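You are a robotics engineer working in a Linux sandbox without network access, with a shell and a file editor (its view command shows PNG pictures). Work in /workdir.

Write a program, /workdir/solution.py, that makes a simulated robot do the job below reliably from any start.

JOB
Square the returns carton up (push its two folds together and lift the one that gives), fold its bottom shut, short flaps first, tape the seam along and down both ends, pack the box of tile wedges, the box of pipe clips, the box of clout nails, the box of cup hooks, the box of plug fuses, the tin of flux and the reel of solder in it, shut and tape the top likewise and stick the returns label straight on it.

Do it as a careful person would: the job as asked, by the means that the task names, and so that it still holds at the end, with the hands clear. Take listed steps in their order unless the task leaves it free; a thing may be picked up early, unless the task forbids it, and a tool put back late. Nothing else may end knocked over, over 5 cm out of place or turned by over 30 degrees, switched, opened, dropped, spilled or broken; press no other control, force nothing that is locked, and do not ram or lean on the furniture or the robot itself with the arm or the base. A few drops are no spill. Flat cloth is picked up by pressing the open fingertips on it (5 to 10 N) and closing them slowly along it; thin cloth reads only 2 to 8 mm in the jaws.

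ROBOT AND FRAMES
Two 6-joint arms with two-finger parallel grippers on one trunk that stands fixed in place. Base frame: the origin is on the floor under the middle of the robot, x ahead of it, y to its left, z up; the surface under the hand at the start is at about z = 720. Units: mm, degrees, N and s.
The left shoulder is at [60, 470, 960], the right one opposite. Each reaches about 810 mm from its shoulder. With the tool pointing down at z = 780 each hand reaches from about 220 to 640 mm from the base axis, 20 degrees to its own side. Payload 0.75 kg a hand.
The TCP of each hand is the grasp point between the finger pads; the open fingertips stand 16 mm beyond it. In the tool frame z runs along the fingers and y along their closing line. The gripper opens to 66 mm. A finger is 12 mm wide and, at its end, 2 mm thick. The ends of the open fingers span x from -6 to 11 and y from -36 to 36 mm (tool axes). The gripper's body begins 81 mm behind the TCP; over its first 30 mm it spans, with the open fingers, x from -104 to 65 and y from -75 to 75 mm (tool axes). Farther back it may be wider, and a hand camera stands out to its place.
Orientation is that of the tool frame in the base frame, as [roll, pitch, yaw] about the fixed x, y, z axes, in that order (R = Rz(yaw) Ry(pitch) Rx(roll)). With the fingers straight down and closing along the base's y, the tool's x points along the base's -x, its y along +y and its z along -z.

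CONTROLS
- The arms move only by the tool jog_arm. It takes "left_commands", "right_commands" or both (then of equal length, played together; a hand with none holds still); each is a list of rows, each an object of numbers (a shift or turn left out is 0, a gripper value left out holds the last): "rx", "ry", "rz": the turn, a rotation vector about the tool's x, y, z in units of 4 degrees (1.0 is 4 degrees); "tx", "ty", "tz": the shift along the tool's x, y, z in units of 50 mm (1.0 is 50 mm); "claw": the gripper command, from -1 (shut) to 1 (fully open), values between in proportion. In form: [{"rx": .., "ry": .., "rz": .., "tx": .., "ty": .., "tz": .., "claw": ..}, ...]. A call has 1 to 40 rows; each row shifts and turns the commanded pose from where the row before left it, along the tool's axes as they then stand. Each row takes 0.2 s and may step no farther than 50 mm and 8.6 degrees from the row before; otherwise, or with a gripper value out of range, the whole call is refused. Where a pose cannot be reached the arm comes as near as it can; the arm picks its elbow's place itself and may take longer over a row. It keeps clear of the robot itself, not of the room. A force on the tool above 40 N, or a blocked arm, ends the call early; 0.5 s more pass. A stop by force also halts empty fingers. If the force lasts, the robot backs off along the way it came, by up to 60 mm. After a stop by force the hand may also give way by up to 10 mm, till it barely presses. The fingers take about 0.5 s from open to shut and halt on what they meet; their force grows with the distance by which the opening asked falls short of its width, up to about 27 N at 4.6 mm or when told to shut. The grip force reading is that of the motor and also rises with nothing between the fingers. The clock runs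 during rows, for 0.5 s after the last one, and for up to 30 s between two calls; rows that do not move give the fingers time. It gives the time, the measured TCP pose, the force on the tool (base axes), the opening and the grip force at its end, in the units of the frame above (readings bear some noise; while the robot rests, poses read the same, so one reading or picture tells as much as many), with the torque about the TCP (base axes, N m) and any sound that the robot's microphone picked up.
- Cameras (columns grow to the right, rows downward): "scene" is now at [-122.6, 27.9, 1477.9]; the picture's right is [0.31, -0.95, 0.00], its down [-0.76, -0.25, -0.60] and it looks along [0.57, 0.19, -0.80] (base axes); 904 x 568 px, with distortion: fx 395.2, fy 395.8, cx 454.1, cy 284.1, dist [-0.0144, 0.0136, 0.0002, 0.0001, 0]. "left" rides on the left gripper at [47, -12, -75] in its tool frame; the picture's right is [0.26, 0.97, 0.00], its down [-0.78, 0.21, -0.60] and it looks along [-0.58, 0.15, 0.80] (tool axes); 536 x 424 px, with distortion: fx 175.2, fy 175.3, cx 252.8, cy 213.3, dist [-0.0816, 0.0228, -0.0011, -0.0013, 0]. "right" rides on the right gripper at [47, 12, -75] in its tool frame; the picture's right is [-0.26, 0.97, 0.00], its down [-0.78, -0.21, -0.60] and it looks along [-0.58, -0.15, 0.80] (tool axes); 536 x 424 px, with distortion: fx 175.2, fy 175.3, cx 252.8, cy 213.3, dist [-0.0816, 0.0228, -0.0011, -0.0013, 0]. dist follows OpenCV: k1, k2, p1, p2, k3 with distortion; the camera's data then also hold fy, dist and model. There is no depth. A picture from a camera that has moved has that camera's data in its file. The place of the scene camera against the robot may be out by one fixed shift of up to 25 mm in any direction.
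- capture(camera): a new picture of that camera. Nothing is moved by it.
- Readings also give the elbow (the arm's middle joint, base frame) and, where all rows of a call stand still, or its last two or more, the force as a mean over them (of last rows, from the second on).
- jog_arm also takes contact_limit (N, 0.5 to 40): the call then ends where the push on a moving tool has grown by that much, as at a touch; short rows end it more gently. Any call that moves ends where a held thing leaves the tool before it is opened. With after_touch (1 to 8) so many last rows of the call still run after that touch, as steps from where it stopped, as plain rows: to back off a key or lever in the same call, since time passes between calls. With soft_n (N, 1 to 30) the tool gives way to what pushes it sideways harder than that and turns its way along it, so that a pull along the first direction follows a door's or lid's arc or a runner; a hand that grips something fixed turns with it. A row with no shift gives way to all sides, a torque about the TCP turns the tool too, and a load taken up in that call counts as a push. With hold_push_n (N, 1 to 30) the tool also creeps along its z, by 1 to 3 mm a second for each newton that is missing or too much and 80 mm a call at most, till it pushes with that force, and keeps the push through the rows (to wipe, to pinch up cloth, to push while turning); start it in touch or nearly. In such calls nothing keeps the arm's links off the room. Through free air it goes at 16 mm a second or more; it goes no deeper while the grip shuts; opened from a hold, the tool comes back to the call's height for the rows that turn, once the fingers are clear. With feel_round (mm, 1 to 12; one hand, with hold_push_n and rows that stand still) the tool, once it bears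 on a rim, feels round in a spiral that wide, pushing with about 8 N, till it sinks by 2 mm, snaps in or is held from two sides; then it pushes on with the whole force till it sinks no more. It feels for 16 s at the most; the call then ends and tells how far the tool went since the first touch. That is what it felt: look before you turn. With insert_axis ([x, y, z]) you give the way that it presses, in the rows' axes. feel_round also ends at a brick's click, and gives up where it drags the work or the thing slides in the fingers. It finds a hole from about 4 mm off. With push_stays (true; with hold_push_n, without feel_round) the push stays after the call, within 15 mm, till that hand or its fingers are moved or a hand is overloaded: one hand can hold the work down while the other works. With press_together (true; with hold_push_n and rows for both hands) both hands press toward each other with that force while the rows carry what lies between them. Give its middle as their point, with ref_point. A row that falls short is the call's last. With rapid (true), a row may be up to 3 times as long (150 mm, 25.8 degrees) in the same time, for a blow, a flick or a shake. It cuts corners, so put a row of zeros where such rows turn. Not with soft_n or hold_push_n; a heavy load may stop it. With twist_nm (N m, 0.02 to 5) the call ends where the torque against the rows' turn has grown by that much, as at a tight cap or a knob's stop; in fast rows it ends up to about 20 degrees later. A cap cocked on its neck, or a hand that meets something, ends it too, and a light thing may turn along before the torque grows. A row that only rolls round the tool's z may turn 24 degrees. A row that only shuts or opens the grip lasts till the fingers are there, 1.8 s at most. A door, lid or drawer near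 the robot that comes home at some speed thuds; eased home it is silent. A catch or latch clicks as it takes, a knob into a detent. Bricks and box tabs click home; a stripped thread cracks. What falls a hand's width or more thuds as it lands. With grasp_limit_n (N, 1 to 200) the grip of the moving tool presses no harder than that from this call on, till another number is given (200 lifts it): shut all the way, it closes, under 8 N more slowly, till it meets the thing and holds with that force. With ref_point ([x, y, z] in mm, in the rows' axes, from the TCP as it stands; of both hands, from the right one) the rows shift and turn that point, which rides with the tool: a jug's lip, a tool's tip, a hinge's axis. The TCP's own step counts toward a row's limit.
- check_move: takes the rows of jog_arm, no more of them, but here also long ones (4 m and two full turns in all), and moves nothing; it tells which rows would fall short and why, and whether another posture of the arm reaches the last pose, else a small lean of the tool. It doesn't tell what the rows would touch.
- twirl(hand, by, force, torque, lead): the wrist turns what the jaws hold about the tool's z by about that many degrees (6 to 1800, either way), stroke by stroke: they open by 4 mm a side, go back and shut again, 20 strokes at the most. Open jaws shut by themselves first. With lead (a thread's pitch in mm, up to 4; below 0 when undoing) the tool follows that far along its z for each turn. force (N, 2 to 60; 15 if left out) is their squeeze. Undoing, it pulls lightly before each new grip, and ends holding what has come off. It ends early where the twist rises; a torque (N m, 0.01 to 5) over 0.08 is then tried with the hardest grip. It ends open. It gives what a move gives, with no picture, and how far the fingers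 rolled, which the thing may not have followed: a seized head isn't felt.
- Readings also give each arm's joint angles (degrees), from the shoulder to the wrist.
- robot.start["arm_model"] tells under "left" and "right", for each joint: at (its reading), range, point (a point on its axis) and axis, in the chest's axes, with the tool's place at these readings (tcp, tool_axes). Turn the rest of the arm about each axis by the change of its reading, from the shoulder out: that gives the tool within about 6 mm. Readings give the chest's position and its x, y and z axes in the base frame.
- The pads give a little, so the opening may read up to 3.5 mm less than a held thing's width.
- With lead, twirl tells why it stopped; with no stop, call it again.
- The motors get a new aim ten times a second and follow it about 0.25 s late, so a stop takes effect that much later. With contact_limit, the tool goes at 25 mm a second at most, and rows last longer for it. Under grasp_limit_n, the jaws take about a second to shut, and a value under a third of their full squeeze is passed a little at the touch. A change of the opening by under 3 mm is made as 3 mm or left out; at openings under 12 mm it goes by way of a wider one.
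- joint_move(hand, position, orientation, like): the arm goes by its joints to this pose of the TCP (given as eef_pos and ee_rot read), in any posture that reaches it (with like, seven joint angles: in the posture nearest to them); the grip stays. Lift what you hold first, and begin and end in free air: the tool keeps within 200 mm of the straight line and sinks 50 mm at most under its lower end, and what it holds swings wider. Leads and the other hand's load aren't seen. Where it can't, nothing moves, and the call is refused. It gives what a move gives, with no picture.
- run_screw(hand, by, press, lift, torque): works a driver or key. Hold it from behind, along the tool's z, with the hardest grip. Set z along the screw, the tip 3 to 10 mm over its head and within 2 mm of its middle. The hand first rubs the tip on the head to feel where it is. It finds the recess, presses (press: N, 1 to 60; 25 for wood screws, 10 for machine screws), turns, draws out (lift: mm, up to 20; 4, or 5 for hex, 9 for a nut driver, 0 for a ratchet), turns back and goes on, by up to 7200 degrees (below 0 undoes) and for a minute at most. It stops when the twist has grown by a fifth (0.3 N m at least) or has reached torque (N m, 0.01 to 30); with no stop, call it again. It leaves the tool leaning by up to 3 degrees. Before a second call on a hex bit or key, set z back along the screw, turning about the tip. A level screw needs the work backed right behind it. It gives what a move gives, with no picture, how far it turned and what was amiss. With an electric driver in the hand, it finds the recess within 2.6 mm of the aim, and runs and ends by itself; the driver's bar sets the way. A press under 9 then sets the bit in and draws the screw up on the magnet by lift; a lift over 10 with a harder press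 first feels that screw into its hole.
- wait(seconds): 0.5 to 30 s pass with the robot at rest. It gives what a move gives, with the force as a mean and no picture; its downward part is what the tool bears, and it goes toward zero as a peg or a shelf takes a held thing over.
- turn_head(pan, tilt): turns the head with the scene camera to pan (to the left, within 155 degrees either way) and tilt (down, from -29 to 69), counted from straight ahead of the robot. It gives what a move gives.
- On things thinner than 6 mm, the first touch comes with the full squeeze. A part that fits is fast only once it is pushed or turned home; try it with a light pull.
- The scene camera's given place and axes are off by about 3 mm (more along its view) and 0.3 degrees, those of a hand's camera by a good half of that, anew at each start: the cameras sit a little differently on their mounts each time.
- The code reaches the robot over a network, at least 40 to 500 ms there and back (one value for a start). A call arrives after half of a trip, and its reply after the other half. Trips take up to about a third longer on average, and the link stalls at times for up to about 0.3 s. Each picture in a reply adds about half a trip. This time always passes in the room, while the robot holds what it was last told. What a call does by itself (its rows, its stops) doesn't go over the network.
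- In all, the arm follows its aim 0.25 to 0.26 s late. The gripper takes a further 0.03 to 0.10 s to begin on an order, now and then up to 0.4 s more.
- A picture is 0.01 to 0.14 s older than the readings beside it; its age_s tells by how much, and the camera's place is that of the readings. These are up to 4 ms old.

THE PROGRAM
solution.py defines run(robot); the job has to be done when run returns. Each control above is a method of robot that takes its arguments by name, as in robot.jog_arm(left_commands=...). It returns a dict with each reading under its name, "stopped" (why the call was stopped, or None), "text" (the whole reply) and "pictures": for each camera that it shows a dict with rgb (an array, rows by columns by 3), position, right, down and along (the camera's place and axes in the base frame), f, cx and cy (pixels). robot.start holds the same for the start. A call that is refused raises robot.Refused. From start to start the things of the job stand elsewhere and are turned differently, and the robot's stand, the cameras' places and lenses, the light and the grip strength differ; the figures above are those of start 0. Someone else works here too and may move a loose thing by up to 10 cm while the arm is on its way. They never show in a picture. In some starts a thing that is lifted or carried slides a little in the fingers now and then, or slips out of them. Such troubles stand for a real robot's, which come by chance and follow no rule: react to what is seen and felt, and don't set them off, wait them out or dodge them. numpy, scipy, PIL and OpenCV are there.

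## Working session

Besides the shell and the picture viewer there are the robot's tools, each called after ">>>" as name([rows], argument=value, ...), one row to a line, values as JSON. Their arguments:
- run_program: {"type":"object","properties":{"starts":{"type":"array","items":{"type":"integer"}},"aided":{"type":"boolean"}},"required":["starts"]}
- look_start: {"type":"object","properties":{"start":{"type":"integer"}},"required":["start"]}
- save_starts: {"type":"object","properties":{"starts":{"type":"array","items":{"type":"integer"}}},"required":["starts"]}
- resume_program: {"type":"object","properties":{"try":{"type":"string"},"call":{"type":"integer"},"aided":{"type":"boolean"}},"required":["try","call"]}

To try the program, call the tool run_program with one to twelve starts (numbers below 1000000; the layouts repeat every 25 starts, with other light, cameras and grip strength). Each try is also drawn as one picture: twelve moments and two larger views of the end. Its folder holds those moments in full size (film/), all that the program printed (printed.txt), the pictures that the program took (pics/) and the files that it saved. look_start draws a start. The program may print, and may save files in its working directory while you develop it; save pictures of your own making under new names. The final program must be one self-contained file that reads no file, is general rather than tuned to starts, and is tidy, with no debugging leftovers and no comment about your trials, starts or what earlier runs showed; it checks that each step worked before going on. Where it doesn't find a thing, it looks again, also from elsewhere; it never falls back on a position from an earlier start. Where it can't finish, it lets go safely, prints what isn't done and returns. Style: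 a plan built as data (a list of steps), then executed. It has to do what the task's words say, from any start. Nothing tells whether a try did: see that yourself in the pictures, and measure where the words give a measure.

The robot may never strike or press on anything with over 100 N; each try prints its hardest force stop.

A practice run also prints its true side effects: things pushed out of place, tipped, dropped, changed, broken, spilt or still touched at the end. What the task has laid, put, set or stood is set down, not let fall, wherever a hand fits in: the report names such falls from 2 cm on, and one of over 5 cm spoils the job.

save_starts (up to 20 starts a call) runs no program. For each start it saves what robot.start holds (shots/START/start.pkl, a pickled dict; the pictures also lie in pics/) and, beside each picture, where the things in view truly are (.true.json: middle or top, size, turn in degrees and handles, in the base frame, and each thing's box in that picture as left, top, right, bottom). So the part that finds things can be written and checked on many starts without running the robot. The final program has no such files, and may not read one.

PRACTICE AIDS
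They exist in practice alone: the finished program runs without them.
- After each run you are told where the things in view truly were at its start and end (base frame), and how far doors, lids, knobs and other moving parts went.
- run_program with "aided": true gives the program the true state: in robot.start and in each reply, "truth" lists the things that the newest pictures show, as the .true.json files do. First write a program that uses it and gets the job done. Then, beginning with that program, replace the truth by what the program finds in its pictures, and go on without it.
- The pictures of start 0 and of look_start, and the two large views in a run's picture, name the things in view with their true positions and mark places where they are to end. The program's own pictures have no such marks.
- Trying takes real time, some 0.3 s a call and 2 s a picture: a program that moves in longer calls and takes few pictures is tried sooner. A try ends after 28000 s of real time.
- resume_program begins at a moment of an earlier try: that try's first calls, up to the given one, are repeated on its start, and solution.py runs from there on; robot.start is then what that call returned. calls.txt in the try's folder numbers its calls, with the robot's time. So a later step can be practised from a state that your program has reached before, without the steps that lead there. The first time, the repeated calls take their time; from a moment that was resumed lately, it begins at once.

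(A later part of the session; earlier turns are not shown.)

>>> run_program(starts=[0,19], aided=true)

```text
start 0: the program ran to its end; ended at 198 s after 89 calls; force stops 0; side effects: none; picture: runs/050_start0/film.png
truly, at the start (base frame, mm): returns carton middle [318.0, -11.0, 722.0], turned -79.0 degrees; box of tile wedges middle [567.0, 162.0, 738.0], turned 11.0 degrees; returns carton inside top [274.0, -20.0, 808.0], turned -79.0 degrees; box of pipe clips middle [280.0, 210.0, 737.0], turned 10.0 degrees; box of clout nails middle [457.0, 198.0, 736.0], turned 13.0 degrees; box of cup hooks middle [284.0, 342.0, 734.0], turned -62.0 degrees; box of plug fuses middle [534.0, -17.0, 731.0], turned -28.0 degrees; tin of flux middle [488.0, 361.0, 737.0], turned 29.0 degrees; reel of solder middle [594.0, 268.0, 734.0], turned -48.0 degrees; returns label middle [708.0, -230.0, 795.0], turned -99.0 degrees; returns carton left wall middle [311.0, 23.0, 729.0], turned to 2.0 degrees (shut 90.0, open 0.0); returns carton front bottom flap middle [226.0, -29.0, 722.0], turned to 0.0 degrees (shut 90.0, open 0.0); returns carton left bottom flap middle [223.0, 6.0, 729.0], turned to 0.0 degrees (shut 90.0, open 0.0); returns carton back wall middle [351.0, -178.0, 732.0], turned to 178.0 degrees (shut 90.0, open 0.0); returns carton back bottom flap middle [259.0, -196.0, 732.0], turned to 0.0 degrees (shut 90.0, open 0.0); returns carton left top flap middle [399.0, 41.0, 729.0], turned to 0.0 degrees (shut 90.0, open 0.0)
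truly, at the end (base frame, mm): box of tile wedges middle [567.0, 162.0, 738.0], turned 11.0 degrees; returns carton inside top [274.0, -20.0, 808.0], turned -79.0 degrees; box of pipe clips middle [280.0, 210.0, 737.0], turned 10.0 degrees; box of clout nails middle [457.0, 198.0, 736.0], turned 13.0 degrees; box of cup hooks middle [284.0, 342.0, 734.0], turned -62.0 degrees; box of plug fuses middle [534.0, -17.0, 731.0], turned -28.0 degrees; tin of flux middle [488.0, 361.0, 737.0], turned 29.0 degrees; reel of solder middle [594.0, 268.0, 734.0], turned -48.0 degrees; returns label middle [708.0, -230.0, 795.0], turned -99.0 degrees; red tape gun middle [450.0, -402.0, 749.0], turned 18.0 degrees; returns carton right bottom flap middle [270.0, -230.0, 725.0], turned to -0.0 degrees (shut 90.0, open 0.0); returns carton back bottom flap middle [259.0, -196.0, 732.0], turned to 0.0 degrees (shut 90.0, open 0.0); returns carton back wall middle [351.0, -178.0, 732.0], turned to 178.0 degrees (shut 90.0, open 0.0)
truly, parts that move: returns carton left wall turns from 90 (shut) to 0 (open) degrees: 2 at the start, 2 to 2 on the way, 2 at the end; returns carton front bottom flap turns from 90 (shut) to 0 (open) degrees: 0 at the start, 0 to 0 on the way, 0 at the end; returns carton left bottom flap turns from 90 (shut) to 0 (open) degrees: 0 at the start, 0 to 0 on the way, 0 at the end; returns carton back wall turns from 90 (shut) to 0 (open) degrees: 178 at the start, 178 to 178 on the way, 178 at the end; returns carton back bottom flap turns from 90 (shut) to 0 (open) degrees: 0 at the start, 0 to 0 on the way, 0 at the end; returns carton left top flap turns from 90 (shut) to 0 (open) degrees: 0 at the start, 0 to 0 on the way, 0 at the end; returns carton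 front top flap turns from 90 (shut) to 0 (open) degrees: 0 at the start, 0 to 0 on the way, 0 at the end; returns carton back top flap turns from 90 (shut) to 0 (open) degrees: 0 at the start, 0 to 0 on the way, 0 at the end

start 19: the program ran to its end; ended at 25 s after 12 calls; force stops 0; side effects: none; picture: runs/050_start19/film.png
truly, at the start (base frame, mm): box of tile wedges middle [490.0, 272.0, 738.0], turned 170.0 degrees; returns carton inside top [230.0, -54.0, 808.0], turned -73.0 degrees; box of pipe clips middle [220.0, 203.0, 737.0], turned -92.0 degrees; box of clout nails middle [400.0, 255.0, 736.0], turned -85.0 degrees; box of cup hooks middle [316.0, 245.0, 734.0], turned 49.0 degrees; box of plug fuses middle [342.0, 160.0, 731.0], turned 13.0 degrees; tin of flux middle [307.0, 339.0, 737.0], turned 105.0 degrees; reel of solder middle [560.0, 60.0, 734.0], turned -144.0 degrees; returns label middle [583.0, -363.0, 795.0], turned -87.0 degrees; returns carton front top flap middle [363.0, -14.0, 722.0], turned to 0.0 degrees (shut 90.0, open 0.0); returns carton back top flap middle [412.0, -177.0, 732.0], turned to 0.0 degrees (shut 90.0, open 0.0); returns carton back wall middle [322.0, -204.0, 732.0], turned to 178.0 degrees (shut 90.0, open 0.0); returns carton left top flap middle [349.0, 18.0, 729.0], turned to 0.0 degrees (shut 90.0, open 0.0); returns carton left wall middle [263.0, -8.0, 729.0], turned to 2.0 degrees (shut 90.0, open 0.0); returns carton front bottom flap middle [183.0, -69.0, 722.0], turned to 0.0 degrees (shut 90.0, open 0.0); returns carton back bottom flap middle [232.0, -231.0, 732.0], turned to 0.0 degrees (shut 90.0, open 0.0)
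truly, at the end (base frame, mm): box of tile wedges middle [490.0, 272.0, 738.0], turned 170.0 degrees; returns carton inside top [230.0, -54.0, 808.0], turned -73.0 degrees; box of pipe clips middle [220.0, 203.0, 737.0], turned -92.0 degrees; box of clout nails middle [400.0, 255.0, 736.0], turned -85.0 degrees; box of cup hooks middle [316.0, 245.0, 734.0], turned 49.0 degrees; box of plug fuses middle [342.0, 160.0, 731.0], turned 13.0 degrees; tin of flux middle [307.0, 339.0, 737.0], turned 105.0 degrees; reel of solder middle [560.0, 60.0, 734.0], turned -144.0 degrees; returns label middle [583.0, -363.0, 795.0], turned -87.0 degrees; returns carton left top flap middle [349.0, 18.0, 729.0], turned to 0.0 degrees (shut 90.0, open 0.0); returns carton front top flap middle [363.0, -14.0, 722.0], turned to 0.0 degrees (shut 90.0, open 0.0); red tape gun middle [336.0, -390.0, 749.0], turned 15.0 degrees; returns carton left wall middle [263.0, -8.0, 729.0], turned to 2.0 degrees (shut 90.0, open 0.0); carton leaflet middle [723.0, 71.0, 853.0], turned -88.0 degrees; returns carton left bottom flap middle [177.0, -34.0, 729.0], turned to 0.0 degrees (shut 90.0, open 0.0); returns carton right bottom flap middle [246.0, -264.0, 725.0], turned to -0.0 degrees (shut 90.0, open 0.0)
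truly, parts that move: returns carton front top flap turns from 90 (shut) to 0 (open) degrees: 0 at the start, 0 to 0 on the way, 0 at the end; returns carton back top flap turns from 90 (shut) to 0 (open) degrees: 0 at the start, 0 to 0 on the way, 0 at the end; returns carton back wall turns from 90 (shut) to 0 (open) degrees: 178 at the start, 178 to 178 on the way, 178 at the end; returns carton left top flap turns from 90 (shut) to 0 (open) degrees: 0 at the start, 0 to 0 on the way, 0 at the end; returns carton left wall turns from 90 (shut) to 0 (open) degrees: 2 at the start, 2 to 2 on the way, 2 at the end; returns carton front bottom flap turns from 90 (shut) to 0 (open) degrees: 0 at the start, 0 to 0 on the way, 0 at the end; returns carton back bottom flap turns from 90 (shut) to 0 (open) degrees: 0 at the start, 0 to 0 on the way, 0 at the end; returns carton left bottom flap turns from 90 (shut) to 0 (open) degrees: 0 at the start, 0 to 0 on the way, 0 at the end
```

```bash
cd /workdir; ls src w runs | head -150
```

```text
runs:
003_start7
004_start7
005_start7
006_start7
007_start7
008_start7
009_start7
010_start7
011_start7
012_start7
013_start7
014_start7
015_start7
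016_start7
017_start7
018_start12
018_start7
019_start7
020_start7
021_start7
022_start7
023_start7
024_start7
025_start7
026_start7
027_start7
028_start7
029_start7
030_start7
031_start7
032_start7
033_start7
034_start7
035_start7
036_start7
037_start7
038_start7
039_start7
040_start7
041_start7
042_start7
043_start7
044_start7
045_start7
046_start7
047_start7
048_start7
049_start7
050_start0
050_start19

src:
a_geom.py
b_motion.py
c_sight.py
d_space.py
dev.py
e1.py
e10.py
e11.py
e12.py
e13.py
e14.py
e15.py
e16.py
e17.py
e18.py
e19.py
e2.py
e20.py
e21.py
e22.py
e23.py
e24.py
e25.py
e26.py
e27.py
e28.py
e29.py
e3.py
e30.py
e31.py
e32.py
e33.py
e34.py
e4.py
e5.py
e6.py
e7.py
e8.py
e9.py
e_carton.py
kin.py
mot0.py
x1.py
x2.py

w:
all0.jpg
all18.jpg
all9.jpg
b.sh
ba.py
boxfit.py
caldesign.py
caldesign2.py
caltest.py
cloud.pk
cm.py
dry
dry.py
dry2.py
ends.py
feat.py
jfit.py
kp.py
lay.py
lg.sh
lib.py
m.jpg
m.png
m1.jpg
mont.py
s1.txt
s2.txt
sites.py
sites2.py
sites3.py
slots.py
trail.py
vis.py
z.py
```

```bash
cd /workdir; cat runs/050_start19/log.txt | tail -30; echo ------; cat runs/050_start0/log.txt | cut -c1-220 | tail -70; cat src/e34.py
```

```text
2  L 313,471,1059 e 0,1,7 r1 F 2,0,0 w66
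3  R 313,-467,1054 e 0,3,2 r1 F 3,0,2 w66
   [4s]
5  L 263,228,926 e 1,-1,6 r1 F 0,0,1 w66
   [6l]
7  L 396,401,948 e 2,0,5 r1 F 2,0,-1 w66
   [8l]
9  L 457,208,924 e 1,-2,6 r1 F -2,2,1 w66
   [10l]
   TROUBLE left hand out of reach, approached as far as the arm can
11  L 421,180,953 e 0,0,0 r0 F 3,-2,0 w66
 turn, **{side: [Knot(q) for q in route(side, arm.aim, goal, room)]})
    ~~~~~~~~~~~^^^^^^^^^^^^^^^^^^^^^^^^^^^^^^^^^^^^^^^^^^^^^^^^^^^^^^^^^^^^^^^^^^^^^^^^^^^
  File "solution.py", line 313, in follow
    self.play(rows)
    ~~~~~~~~~^^^^^^
  File "solution.py", line 837, in play
    try: Rig.play(s,rows)
         ~~~~~~~~^^^^^^^^
  File "solution.py", line 330, in play
    raise Trouble(reply['stopped'] or short[0])
<run_path>.Trouble: left hand out of reach, approached as far as the arm can

   [12s] bbf=0 ftf=0 lbf=0 ltf=0 lw=2
------
21  L 322,257,957 e 1,-1,6 r1 F -1,2,0 w66
   [22l]
23  L 421,190,1125 e -2,2,9 r1 F 1,0,0 w66
   [24l]
25  L 538,185,997 e 1,1,9 r1 F 0,0,1 w66
   [26l]
27  L 528,517,1078 e 0,0,5 r1 F 4,-1,0 w66
   [28l]
29  L 313,470,1055 e -1,0,3 r1 F 3,0,1 w66
30  R 263,-228,924 e 1,2,5 r1 F 0,0,1 w66
   [31r]
32  R 395,-399,946 e 1,1,3 r2 F 3,0,-2 w66
   [33r]
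34  R 456,-208,927 e 1,2,9 r1 F -1,-2,1 w66
   [35r]
36  R 439,-207,1134 e -2,-2,7 r1 F 3,2,-1 w66
   [37r]
38  R 531,-201,941 e 1,2,9 r1 F -4,-4,-1 w66
   [39r]
40  R 439,-200,1092 e -1,-1,8 r1 F 3,1,0 w66
   [41r]
42  R 353,-231,990 e 0,1,6 r1 F 0,0,1 w66
   [43r]
44  R 339,-171,890 e 2,3,6 r1 F 0,2,1 w66
   [45r]
46  R 321,-257,956 e 0,1,4 r1 F 0,-4,0 w66
   [47r]
48  R 422,-190,1126 e -2,-2,10 r1 F 2,1,-2 w66
   [49r]
50  R 537,-184,996 e 1,0,9 r1 F -1,1,1 w66
   [51r]
52  R 527,-518,1073 e -1,-1,0 r1 F 4,0,1 w66
   [53r]
54  R 313,-470,1052 e 0,0,0 r1 F 3,0,0 w66
cal 13384 292 33 [-0.3  0.3 -0.5  1.2  0.2 -0.7] [-0.4  0.3 -0.6] [ 1.5 -0.7 -3.  -0.1  0.2  0.1] [-0.   0.2 -0.1 -1.   0.9 -2.2] [ 0.3 -0.3  0.8] [ 1.4 -0.2 -3.7 -0.1  0.   0. ] [  4.7   8.6 -12.5] [-0.2  0.1  0.3  0.1 
   [55s] bbf=0 bw=178
56  R 309,-473,1053 e -2,1,1 r1 F 0,0,0 w66
57  L 565,157,852 e 1,-5,10 r1 F -5,4,0 w66
   [58l]
59  R 309,-473,1053 e -2,1,1 r1 F 0,1,0 w66
60  L 285,207,845 e 3,-4,5 r1 F 2,-2,-1 w66
61 grip L 284,207,845 e 2,-4,5 r1 F 3,-4,-2 w66
   [62l]
63  R 309,-473,1053 e -2,1,1 r1 F 1,0,0 w66
64  L 459,196,847 e 3,-2,9 r1 F -3,3,0 w66
65 grip L 460,195,848 e 4,-3,10 r1 F -2,3,1 w61
   [66l]
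67  R 309,-473,1053 e -2,1,1 r1 F 0,0,0 w66
68  L 289,338,840 e 4,-1,5 r1 F 2,-2,-2 w61
   [69l]
70  R 309,-473,1053 e -2,1,1 r1 F -1,-1,0 w66
71  L 530,-19,846 e 3,-6,13 r2 F -4,6,1 w61
72 grip L 530,-20,847 e 3,-7,14 r2 F -2,1,1 w56
   [73l]
74  R 309,-473,1053 e -2,1,1 r1 F 1,1,0 w66
75  L 493,360,848 e 5,-1,8 r1 F 4,-1,-2 w56
76 grip L 492,360,848 e 4,-1,8 r1 F -1,1,-2 w66
   [77l]
78  R 309,-473,1054 e -3,1,1 r1 F 0,0,0 w66
79  L 591,261,844 e 2,-7,9 r1 F -4,1,0 w66
   [80l]
81  L 315,466,1057 e 0,-2,4 r1 F 3,-1,1 w66
82  R 419,-424,812 e 3,7,2 r1 F 0,0,0 w66
83 grip R 418,-424,812 e 3,7,2 r1 F 1,0,0 w50
   [84r]
85  R 595,-207,871 e 0,5,9 r1 F -2,-1,1 w50
86 grip R 596,-208,872 e 1,4,9 r1 F -2,-2,1 w24
   [87r]
88  R 313,-474,1052 e 2,0,-1 r1 F 3,0,2 w24
   [89s] bbf=0 bw=178
def standing(b,which='bottom'):
    cs=[];ys=[]
    for n,d in(('front',87),('back',87),('left',122),('right',122)):
        t=b.T.get(f'returns carton {n} {which} flap')
        if t and t['seen']==b.n:
            a=vec(*t['axis']); inward=np.cross(a,Z); cs.append(vec(*t['pivot'])+inward*d); ys.append(heading(a)+(90 if d>100 else 0))
    if not cs: return None
    c=np.mean(cs,0); y=ys[0]+np.mean(wrap(np.array(ys)-ys[0],180))
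    return Pose(vec(c[0],c[1],TABLE),rot_z(wrap(y-b.seam,180)+b.seam))
def update(b,C):
    b.see(); C.pose=standing(b,'bottom' if C.top>150 else 'top') or C.pose; b.say('      C',I_(C.pose.p),'%.1f'%heading(C.pose.R[:,0]))
def family(*ranges):
    return np.array(list(itertools.product(*ranges)),float)
def pushes(C,flap,folds,r,F,leans,sides,rolls=(0,180)):
    H=C.hinge(flap); avoid=C.blocks(but=[flap]); tags=family(leans,sides,rolls)
    R=np.array([H.R@rot_x(sd)@rot_y(lean)@DOWN@rot_z(roll) for lean,sd,roll in tags]); cost=np.abs(tags[:,1])/100
    st=[Station(tips_at(C.flap(flap,0)@(g,0,r),R),SHUT,NO_PUSH,avoid+[C.flap_block(flap,0)],(),cost) for g in(40,20)]
    return st+[Station(tips_at(C.flap(flap,a)@(4,0,r),R),SHUT,-F(a)*C.flap(flap,a).R[:,0],avoid,[C.flap_block(flap,a)],cost) for a in folds],tags
def free(knots): return [Knot(k.q,k.opening) for k in knots]
ROLLER=vec(235.3,-33.5,0)
def hold(beta): return tips_at((60,0,-22),rot_y(-beta)@DOWN)
HOLD=hold(36)
GUN=np.array([[u,0,0,17] for u in range(-50,80,20)]+[[133+29*cos_sin(a)[0],25+29*cos_sin(a)[1],0,25] for a in range(0,360,30)]+[[u,-15,w,12] for u in(190,205) for w in(-17,0,17)]+[[235,-33,w,12] for w in(-17,0,17)],float)
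GUNLOAD=Load(np.column_stack([HOLD.local(GUN[:,:3]),GUN[:,3]]),4.5,HOLD.local((130,10,0)),HOLD.local(ROLLER),HOLD.R.T@Z)
def gun_R(e,roll=0,yaw=0):
    c,s=cos_sin(e); u=-(X*c+Z*s); v=-X*s+Z*c
    return rot_z(yaw)@rot_x(roll)@np.column_stack([u,v,np.cross(u,v)])
def roller_at(C,x,z,es,F=(0,0),dev=(0,),like=None,y=0):
    tags=family(es,dev,dev); R=np.array([gun_R(*t) for t in tags])
    cost=(np.abs(tags[:,1])+np.abs(tags[:,2]))/6+(np.abs(tags[:,0]-like)/20 if like else 0)
    return Station(C.pose@Pose(vec(x,y,z)-R@ROLLER,R)@HOLD,SHUT,C.pose.R@vec(F[0],0,F[1]),(),[C.hull()],cost),tags
def straddle(C,x,F=14):
    tags=family((30,40,50,60),(0,-10,-20,-30),(0,180)); R=np.array([C.pose.R@rot_z(az)@rot_y(lean)@DOWN@rot_z(roll) for lean,az,roll in tags])
    return [Station(tips_at(C.pose@(x,0,C.top+h),R),OPEN,-f*Z,(),C.walls(),np.abs(tags[:,1])/60) for h,f in((75,0),(44,2),(20,F),(3,F))]
def aside(C,x,y,F=14):
    tags=family((30,45,60),(-30,-60,-90,-120),(0,180)); R=np.array([C.pose.R@rot_z(az)@rot_y(lean)@DOWN@rot_z(roll) for lean,az,roll in tags])
    return [Station(tips_at(C.pose@(x,y,C.top+h),R),SHUT,-f*Z,(),C.walls(),np.abs(tags[:,0]-50)/40+np.abs(tags[:,1]+90)/60) for h,f in((40,0),(8,0),(3,F))]
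def gunsay(b,C):
    t=next((t for n,t in b.T.items() if 'gun' in n),None); G=b.right.pose@HOLD.inverse()
    if t and t['seen']==b.n: b.say('      gun h err',I_(C.pose.R.T@(vec(*t['handles'][0])-G.p)),'roller',I_(C.pose.local(G@ROLLER)))
def tape_path(C):
    T=C.top; D=(-8,-4,0,4,8); up=range(80,96,5); dn=(22,26,30,34,38); st=[]
    st+=[roller_at(C,-136-g,T-62,up,(F,0),like=88) for g,F in((25,0),(8,0),(0,6))]
    st+=[roller_at(C,-136,T-h,up,(6,0),like=85) for h in(45,30,15,5)]
    st+=[roller_at(C,-124-12*cos_sin(a)[0],T+12*cos_sin(a)[1],range(70,91,5),(3*cos_sin(a)[0],-3*cos_sin(a)[1]),like=80) for a in(0,30,60,90)]
    st+=[roller_at(C,x,T+12,range(22,86,4),(0,-7),D) for x in range(-114,115,12)]
    st+=[roller_at(C,x,T+z,dn,F,like=28) for x,z,F in((130,12,(2,-5)),(148,10,(3,-1)),(150,-5,(2,-2)),(140,-15,(0,-2)),(138,-20,(-5,-2)),(138,-45,(-5,-2)),(138,-65,(-5,-2)))]
    st+=[roller_at(C,126+max(12,24.5*cos_sin(e)[1]-11*cos_sin(e)[0])+g,T-65,(e,),(-5*(g==0),0)) for e,g in((42,0),(50,0),(58,0),(58,30))]
    return [s for s,t in st],[t for s,t in st]
AWAY=vec(-90,-30,100,0,60,0)
def goods(b,but=''):
    return [Block(Pose(vec(*t['centre']),rot_z(t['yaw'])),vec(*t['size'])/2) for n,t in b.T.items() if (' of ' in n) and n!=but and 'goal' not in n]
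def flip_stations(C,D,side,way,F=12,zc=105,obst=()):
    s=1 if (C.pose.R[1,1]>0)==(side=='left') else -1
    tags=family(range(-40,41,10),(0,180)); Rl=np.array([rot_x(s*p)@frame(-s*Y,y=X)@rot_z(roll) for p,roll in tags])
    A=C.pose.shifted(zc*Z); E=Pose(D.p+(C.top-zc)*Z,D.R); H=215
    def st(B,gap,f):
        hull=block(B,(-124,-89,-zc),(124,89,C.top-zc))
        return Station(B@tips_at((0,s*(89+gap),0),Rl),OPEN,-s*f*B.R[:,1],list(obst)+FURNITURE[:1],[hull],np.abs(tags[:,0])/60)
    out=[st(A,35,0),st(A,10,0),st(A,0,F),st(A.shifted(40*Z),0,F),st(A.shifted(80*Z),0,F)]
    for a in range(0,181,15):
        B=A.toward(E,a/180); out.append(st(Pose(vec(B.p[0],B.p[1],TABLE+H),B.R@rot_y(way*a)),0,F))
    E=Pose(E.p,E.R@rot_y(180))
    return out+[st(E.shifted(h*Z),0,F) for h in(90,50,15,-2)]+[st(E,10,0),st(E,35,0)],tags
def fold(b,C,flaps,A,r,F,leans,sides,hold=30):
    P=b.plan_both(*[pushes(C,f,A,r,F,leans,sides,(0,90,180,270))[0] for f in flaps],turn=15); b.say([(round(p.cost,1),round(p.room)) for p in P.values()])
    for s in SIDES: b.approach(P[s],[C.hull()]+goods(b))
    b.follow(6,**{s:P[s].knots[1:] for s in SIDES})
    for _ in range(hold//30): b.call('wait',seconds=30)
    update(b,C)
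    b.follow(12,**{s:free(P[s].knots[::-1]) for s in SIDES}); update(b,C)
UPRIGHT=frame(-Z,x=X); LEANS=range(-10,46,5)
def ware(b,n):
    t=b.T[n]; return Pose(vec(*t['centre'][:2],t['centre'][2]-t['size'][2]/2),rot_z(t['yaw'])),vec(*t['size']),not n.startswith('box')
def pick_st(b,n,blocks):
    W,S,rnd=ware(b,n); tags=family(LEANS,range(0,360,15) if rnd else (0,180)); h=max(S[2]-20,9)
    R=np.array([W.R@rot_z(y)@rot_y(l)@UPRIGHT for l,y in tags])
    return [Station(tips_at(W@(0,0,h+u),R),min(S[1]+16,66),NO_PUSH,blocks+goods(b,n),(),np.abs(tags[:,0])/100) for u in(90,45,20,0)],tags
def place_st(b,n,C,path,y,z,only=None):
    W,S,rnd=ware(b,n); tags=family(LEANS if only is None else [only],range(-24,25,4),range(-20,21,10) if rnd else (-4,0,4)); h=max(S[2]-20,9)
    R=np.array([C.pose.R@rot_z(yw)@rot_x(t)@rot_y(l)@UPRIGHT for l,t,yw in tags]); t=np.radians(np.abs(tags[:,1])); up=(h*np.cos(t)+S[1]/2*np.sin(t))[:,None]*Z
    return [Station(tips_at(C.pose@(x,y,z+u)+up,R),S[1]+6,NO_PUSH,C.blocks(),(),np.abs(tags[:,1])/60+np.abs(tags[:,2])/100) for i,(x,u) in enumerate(path)],tags
def only(st,i): return [s._replace(poses=Pose(s.poses.p[i:i+1],s.poses.R[i:i+1]),cost=0.0) for s in st]
def ware_load(S,tool,W):
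    pts=np.array(list(itertools.product((-1,0,1),(-1,1),(0,1))))*(S/(2,2,1)-(10,10,20))+(0,0,10)
    return Load(np.column_stack([tool.local(W@pts),np.full(len(pts),12)]),1.5,TIP*Z,TIP*Z,None)
def pack(b,n,C,x0,x1,y,z):
    path=[(x0,205-z),(x0,150-z),(x0,100-z),(x0,30),(x0,5),(x1,4),(x1,0),(x1,28)]; best=None
    ps,pt=pick_st(b,n,C.blocks()); qs,qt=place_st(b,n,C,path,y,z)
    for side in SIDES:
        a=b.rate(side,ps).reshape(len(LEANS),-1); c=b.rate(side,qs).reshape(len(LEANS),-1); tot=a.min(1)+c.min(1); i=tot.argmin()
        if np.isfinite(tot[i]) and(best is None or tot[i]<best[0]): best=(tot[i],side,i*a.shape[1]+a[i].argmin(),i*c.shape[1]+c[i].argmin())
    if best is None: b.say('cannot pack',n); return False
    _,side,i,j=best; arm=b.arms[side]; blocks=[C.hull()]+goods(b); W,S,rnd=ware(b,n)
    b.travel(other(side),PARK[other(side)],blocks)
    p=b.plan(side,only(ps,i)); q=b.plan(side,only(qs,j)); b.say(n,side,pt[i],qt[j],round(p.room),round(q.room))
    b.approach(p,blocks); b.follow(12,**{side:p.knots[1:]}); f0=b.call('wait',seconds=0.5) and arm.force; b.grip(**{side:SHUT})
    arm.load=ware_load(S,arm.goal,W); b.follow(12,**{side:[Knot(k.q) for k in p.knots[-2::-1]]})
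    b.travel(side,q.knots[0].q,[C.hull()]+goods(b,n)); b.follow(10,**{side:[Knot(k.q) for k in q.knots[1:-1]]}); b.see(side,False); b.say('     ',I_(C.pose.local(b.T[n]['centre'])),b.T[n]['tilt'])
    arm.load=NO_LOAD; b.grip(**{side:S[1]+8}); b.follow(12,**{side:[Knot(k.q) for k in q.knots[-1:]+q.knots[2::-1]]})
    b.see(side,False); update(b,C); b.say('     ',*[(m.split()[-1],I_(C.pose.local(t['centre'])),t['tilt']) for m,t in b.T.items() if ' of ' in m and norm(C.pose.local(t['centre'])[:2])<130]); return True
def transfer(b,n,C,to,yaw):
    ps,pt=pick_st(b,n,C.blocks()); side='left'; arm=b.arms[side]; blocks=[C.hull()]+goods(b); W,S,rnd=ware(b,n)
    b.travel(other(side),PARK[other(side)],blocks)
    p=b.plan(side,ps); b.say(n,pt[p.picks[0]],round(p.room)); b.approach(p,blocks); b.follow(12,**{side:p.knots[1:]}); b.grip(**{side:SHUT})
    arm.load=ware_load(S,arm.goal,W); G=W.inverse()@arm.goal; b.follow(12,**{side:[Knot(k.q) for k in p.knots[-2::-1]]})
    q=b.plan(side,[Station(stack([Pose(vec(*to,TABLE+u),rot_z(yaw+a))@G for a in(0,180)]),SHUT,NO_PUSH,goods(b,n)) for u in(70,30,0)])
    b.approach(q,[C.hull()]+goods(b,n)); b.follow(10,**{side:q.knots[1:]}); arm.load=NO_LOAD; b.grip(**{side:66}); b.follow(15,**{side:[Knot(k.q) for k in q.knots[-2::-1]]}); b.see(side,False); b.say(b.T[n])
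PARK={s:min(postures(s,Pose(vec(300,400*SIGN[s],1000),DOWN)),key=lambda q:abs(q[3])) for s in SIDES}
def carry(b,C,D,F=14,lift=12):
    def sts(side):
        s=1 if (C.pose.R[1,1]>0)==(side=='left') else -1; tags=family(range(-50,51,10),(0,180)); Rl=np.array([rot_x(s*p)@frame(-s*Y,y=X)@rot_z(roll) for p,roll in tags])
        st=lambda B,gap,f,h=0:Station(B.shifted(h*Z)@tips_at((0,s*(89+gap),75),Rl),OPEN,-s*f*B.R[:,1],goods(b)+FURNITURE[:1],[block(B,(-124,-89,0),(124,89,190))],np.abs(tags[:,0])/60)
        return [st(C.pose,30,0),st(C.pose,10,0),st(C.pose,0,F),st(C.pose,0,F,lift),st(D,0,F,lift),st(D,0,F,-2),st(D,10,0),st(D,30,0)]
    P=b.plan_both(sts('left'),sts('right'))
    for s in SIDES: b.approach(P[s],[C.hull()]+goods(b))
    b.follow(8,4,**{s:P[s].knots[1:] for s in SIDES}); C.pose=D; update(b,C)
def push2(C,flap,folds,r,F,leans,sides,at=0,down=0,later=(),rolls=(0,90,180,270)):
    H=C.hinge(flap); avoid=C.blocks(but=[flap]); tags=family(leans,sides,rolls)
    R=np.array([H.R@rot_x(sd)@rot_y(lean)@DOWN@rot_z(roll) for lean,sd,roll in tags]); cost=np.abs(tags[:,1])/100
    st=[Station(tips_at(C.flap(flap,0)@(g,at,r),R),SHUT,NO_PUSH,avoid+[C.flap_block(flap,0)],(),cost) for g in(40,20)]
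    return st+[Station(tips_at(C.flap(flap,a)@(4,at,r),R),SHUT,-F(a)*(C.flap(flap,a).R@vec(1,0,down*(a<50))),avoid+list(later)*(a==folds[-1]),[C.flap_block(flap,a)],cost) for a in folds],tags
CAM={s:Pose(vec(47,-12*SIGN[s],-75),frame(vec(-.58,.15*SIGN[s],.8),x=vec(.26*SIGN[s],.97,0))) for s in SIDES}
def peek(b,side,at,fr,blocks,tol=25):
    d=unit(vec(*at)-vec(*fr)); Rs=[frame(d,x=X+.01)@rot_z(r)@rot_y(a) for r in range(0,360,15) for a in(-5,15,35,55,65,75)]
    P=[Pose(vec(*fr)-R@CAM[side].p,R) for R in Rs]
    p=b.plan(side,[Station(stack(P),OPEN,NO_PUSH,blocks+FURNITURE)]); b.approach(p,blocks); b.see(side,False)
FEED=block(Pose(vec(641,-395,TABLE),np.eye(3)),(-59,-60,0),(59,60,75))
SURVEY=np.array([[25,-10,145,70,45,15],[-5,-15,150,100,30,-110],[55,25,120,75,-65,-45],[30,-10,130,160,35,40],[35,40,55,165,-85,150],[20,0,100,50,55,140],[70,10,125,-80,80,120],[65,10,130,-80,40,0],[70,20,115,-60,95,-40],[40,15,60,-5,95,10],[10,45,70,85,90,-30],[5,-5,110,-50,35,-60]],float)
REST=vec(0,-20,112,0,88,0)
def view(b,c):
    b.see(c,False); return View(b,c,b.pic)
def experiment(b):
    b.T={}; low=[block(WORLD,(175,-900,700),(900,900,815)),block(WORLD,(690,-600,700),(900,600,1020))]
    b.call('turn_head',pan=-5,tilt=52)
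    for s in SIDES: b.travel(s,REST,low)
    V=[view(b,'scene')]
    for s in SIDES:
        for q in SURVEY: b.travel(s,q,low); V.append(view(b,s))
        b.travel(s,REST,low)
    t=time.process_time(); M=find_matches(V); n=calibrate(b,V,M); b.say('cal',n,len(M),round(time.process_time()-t),*[np.round(x,1) for x in getcal(b)])
    b.see(); T=dict(b.T)
    for n,t in T.items():
        if not n.startswith(('box of','tin of','reel of')): continue
        st,tags=pick_st(b,n,[]); st=[s._replace(avoid=()) for s in st[:1]]; side=min(SIDES,key=lambda s:b.rate(s,st).min())
        try:
            b.travel(other(side),REST,low); p=b.plan(side,st); b.approach(p,goods(b)+low[1:]); b.see(side,False)
        except OutOfReach as e: b.say(n,e)
    b.travel('left',REST,low[1:]); g=T['red tape gun']; G0=Pose(vec(*g['handles'][0]),rot_z(g['yaw'])); L=T['returns label']; L=Pose(vec(*L['centre']),rot_z(L['yaw']+90))
    R=np.array([L.R@frame(rot_y(28)@X,x=s*Y) for s in(1,-1)])
    for st in(Station(stack([(G0@hold(34)).shifted(70*Z)]),50),Station(tips_at(L@(-100,0,60),R),24)):
        try: p=b.plan('right',[st]); b.approach(p,[block(WORLD,(175,-900,700),(900,900,780)),block(L,(-60,-60,-75),(90,60,0))]+low[1:]); b.see('right',False)
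        except Trouble as e: b.say(e)
    b.travel('right',REST,low[1:]); b.see()
    for n,t in b.T.items():
        if n in T and 'centre' in t and norm(vec(*t['centre'])-T[n]['centre'])>3: b.say('MOVED',n,T[n]['centre'],t['centre'])
```

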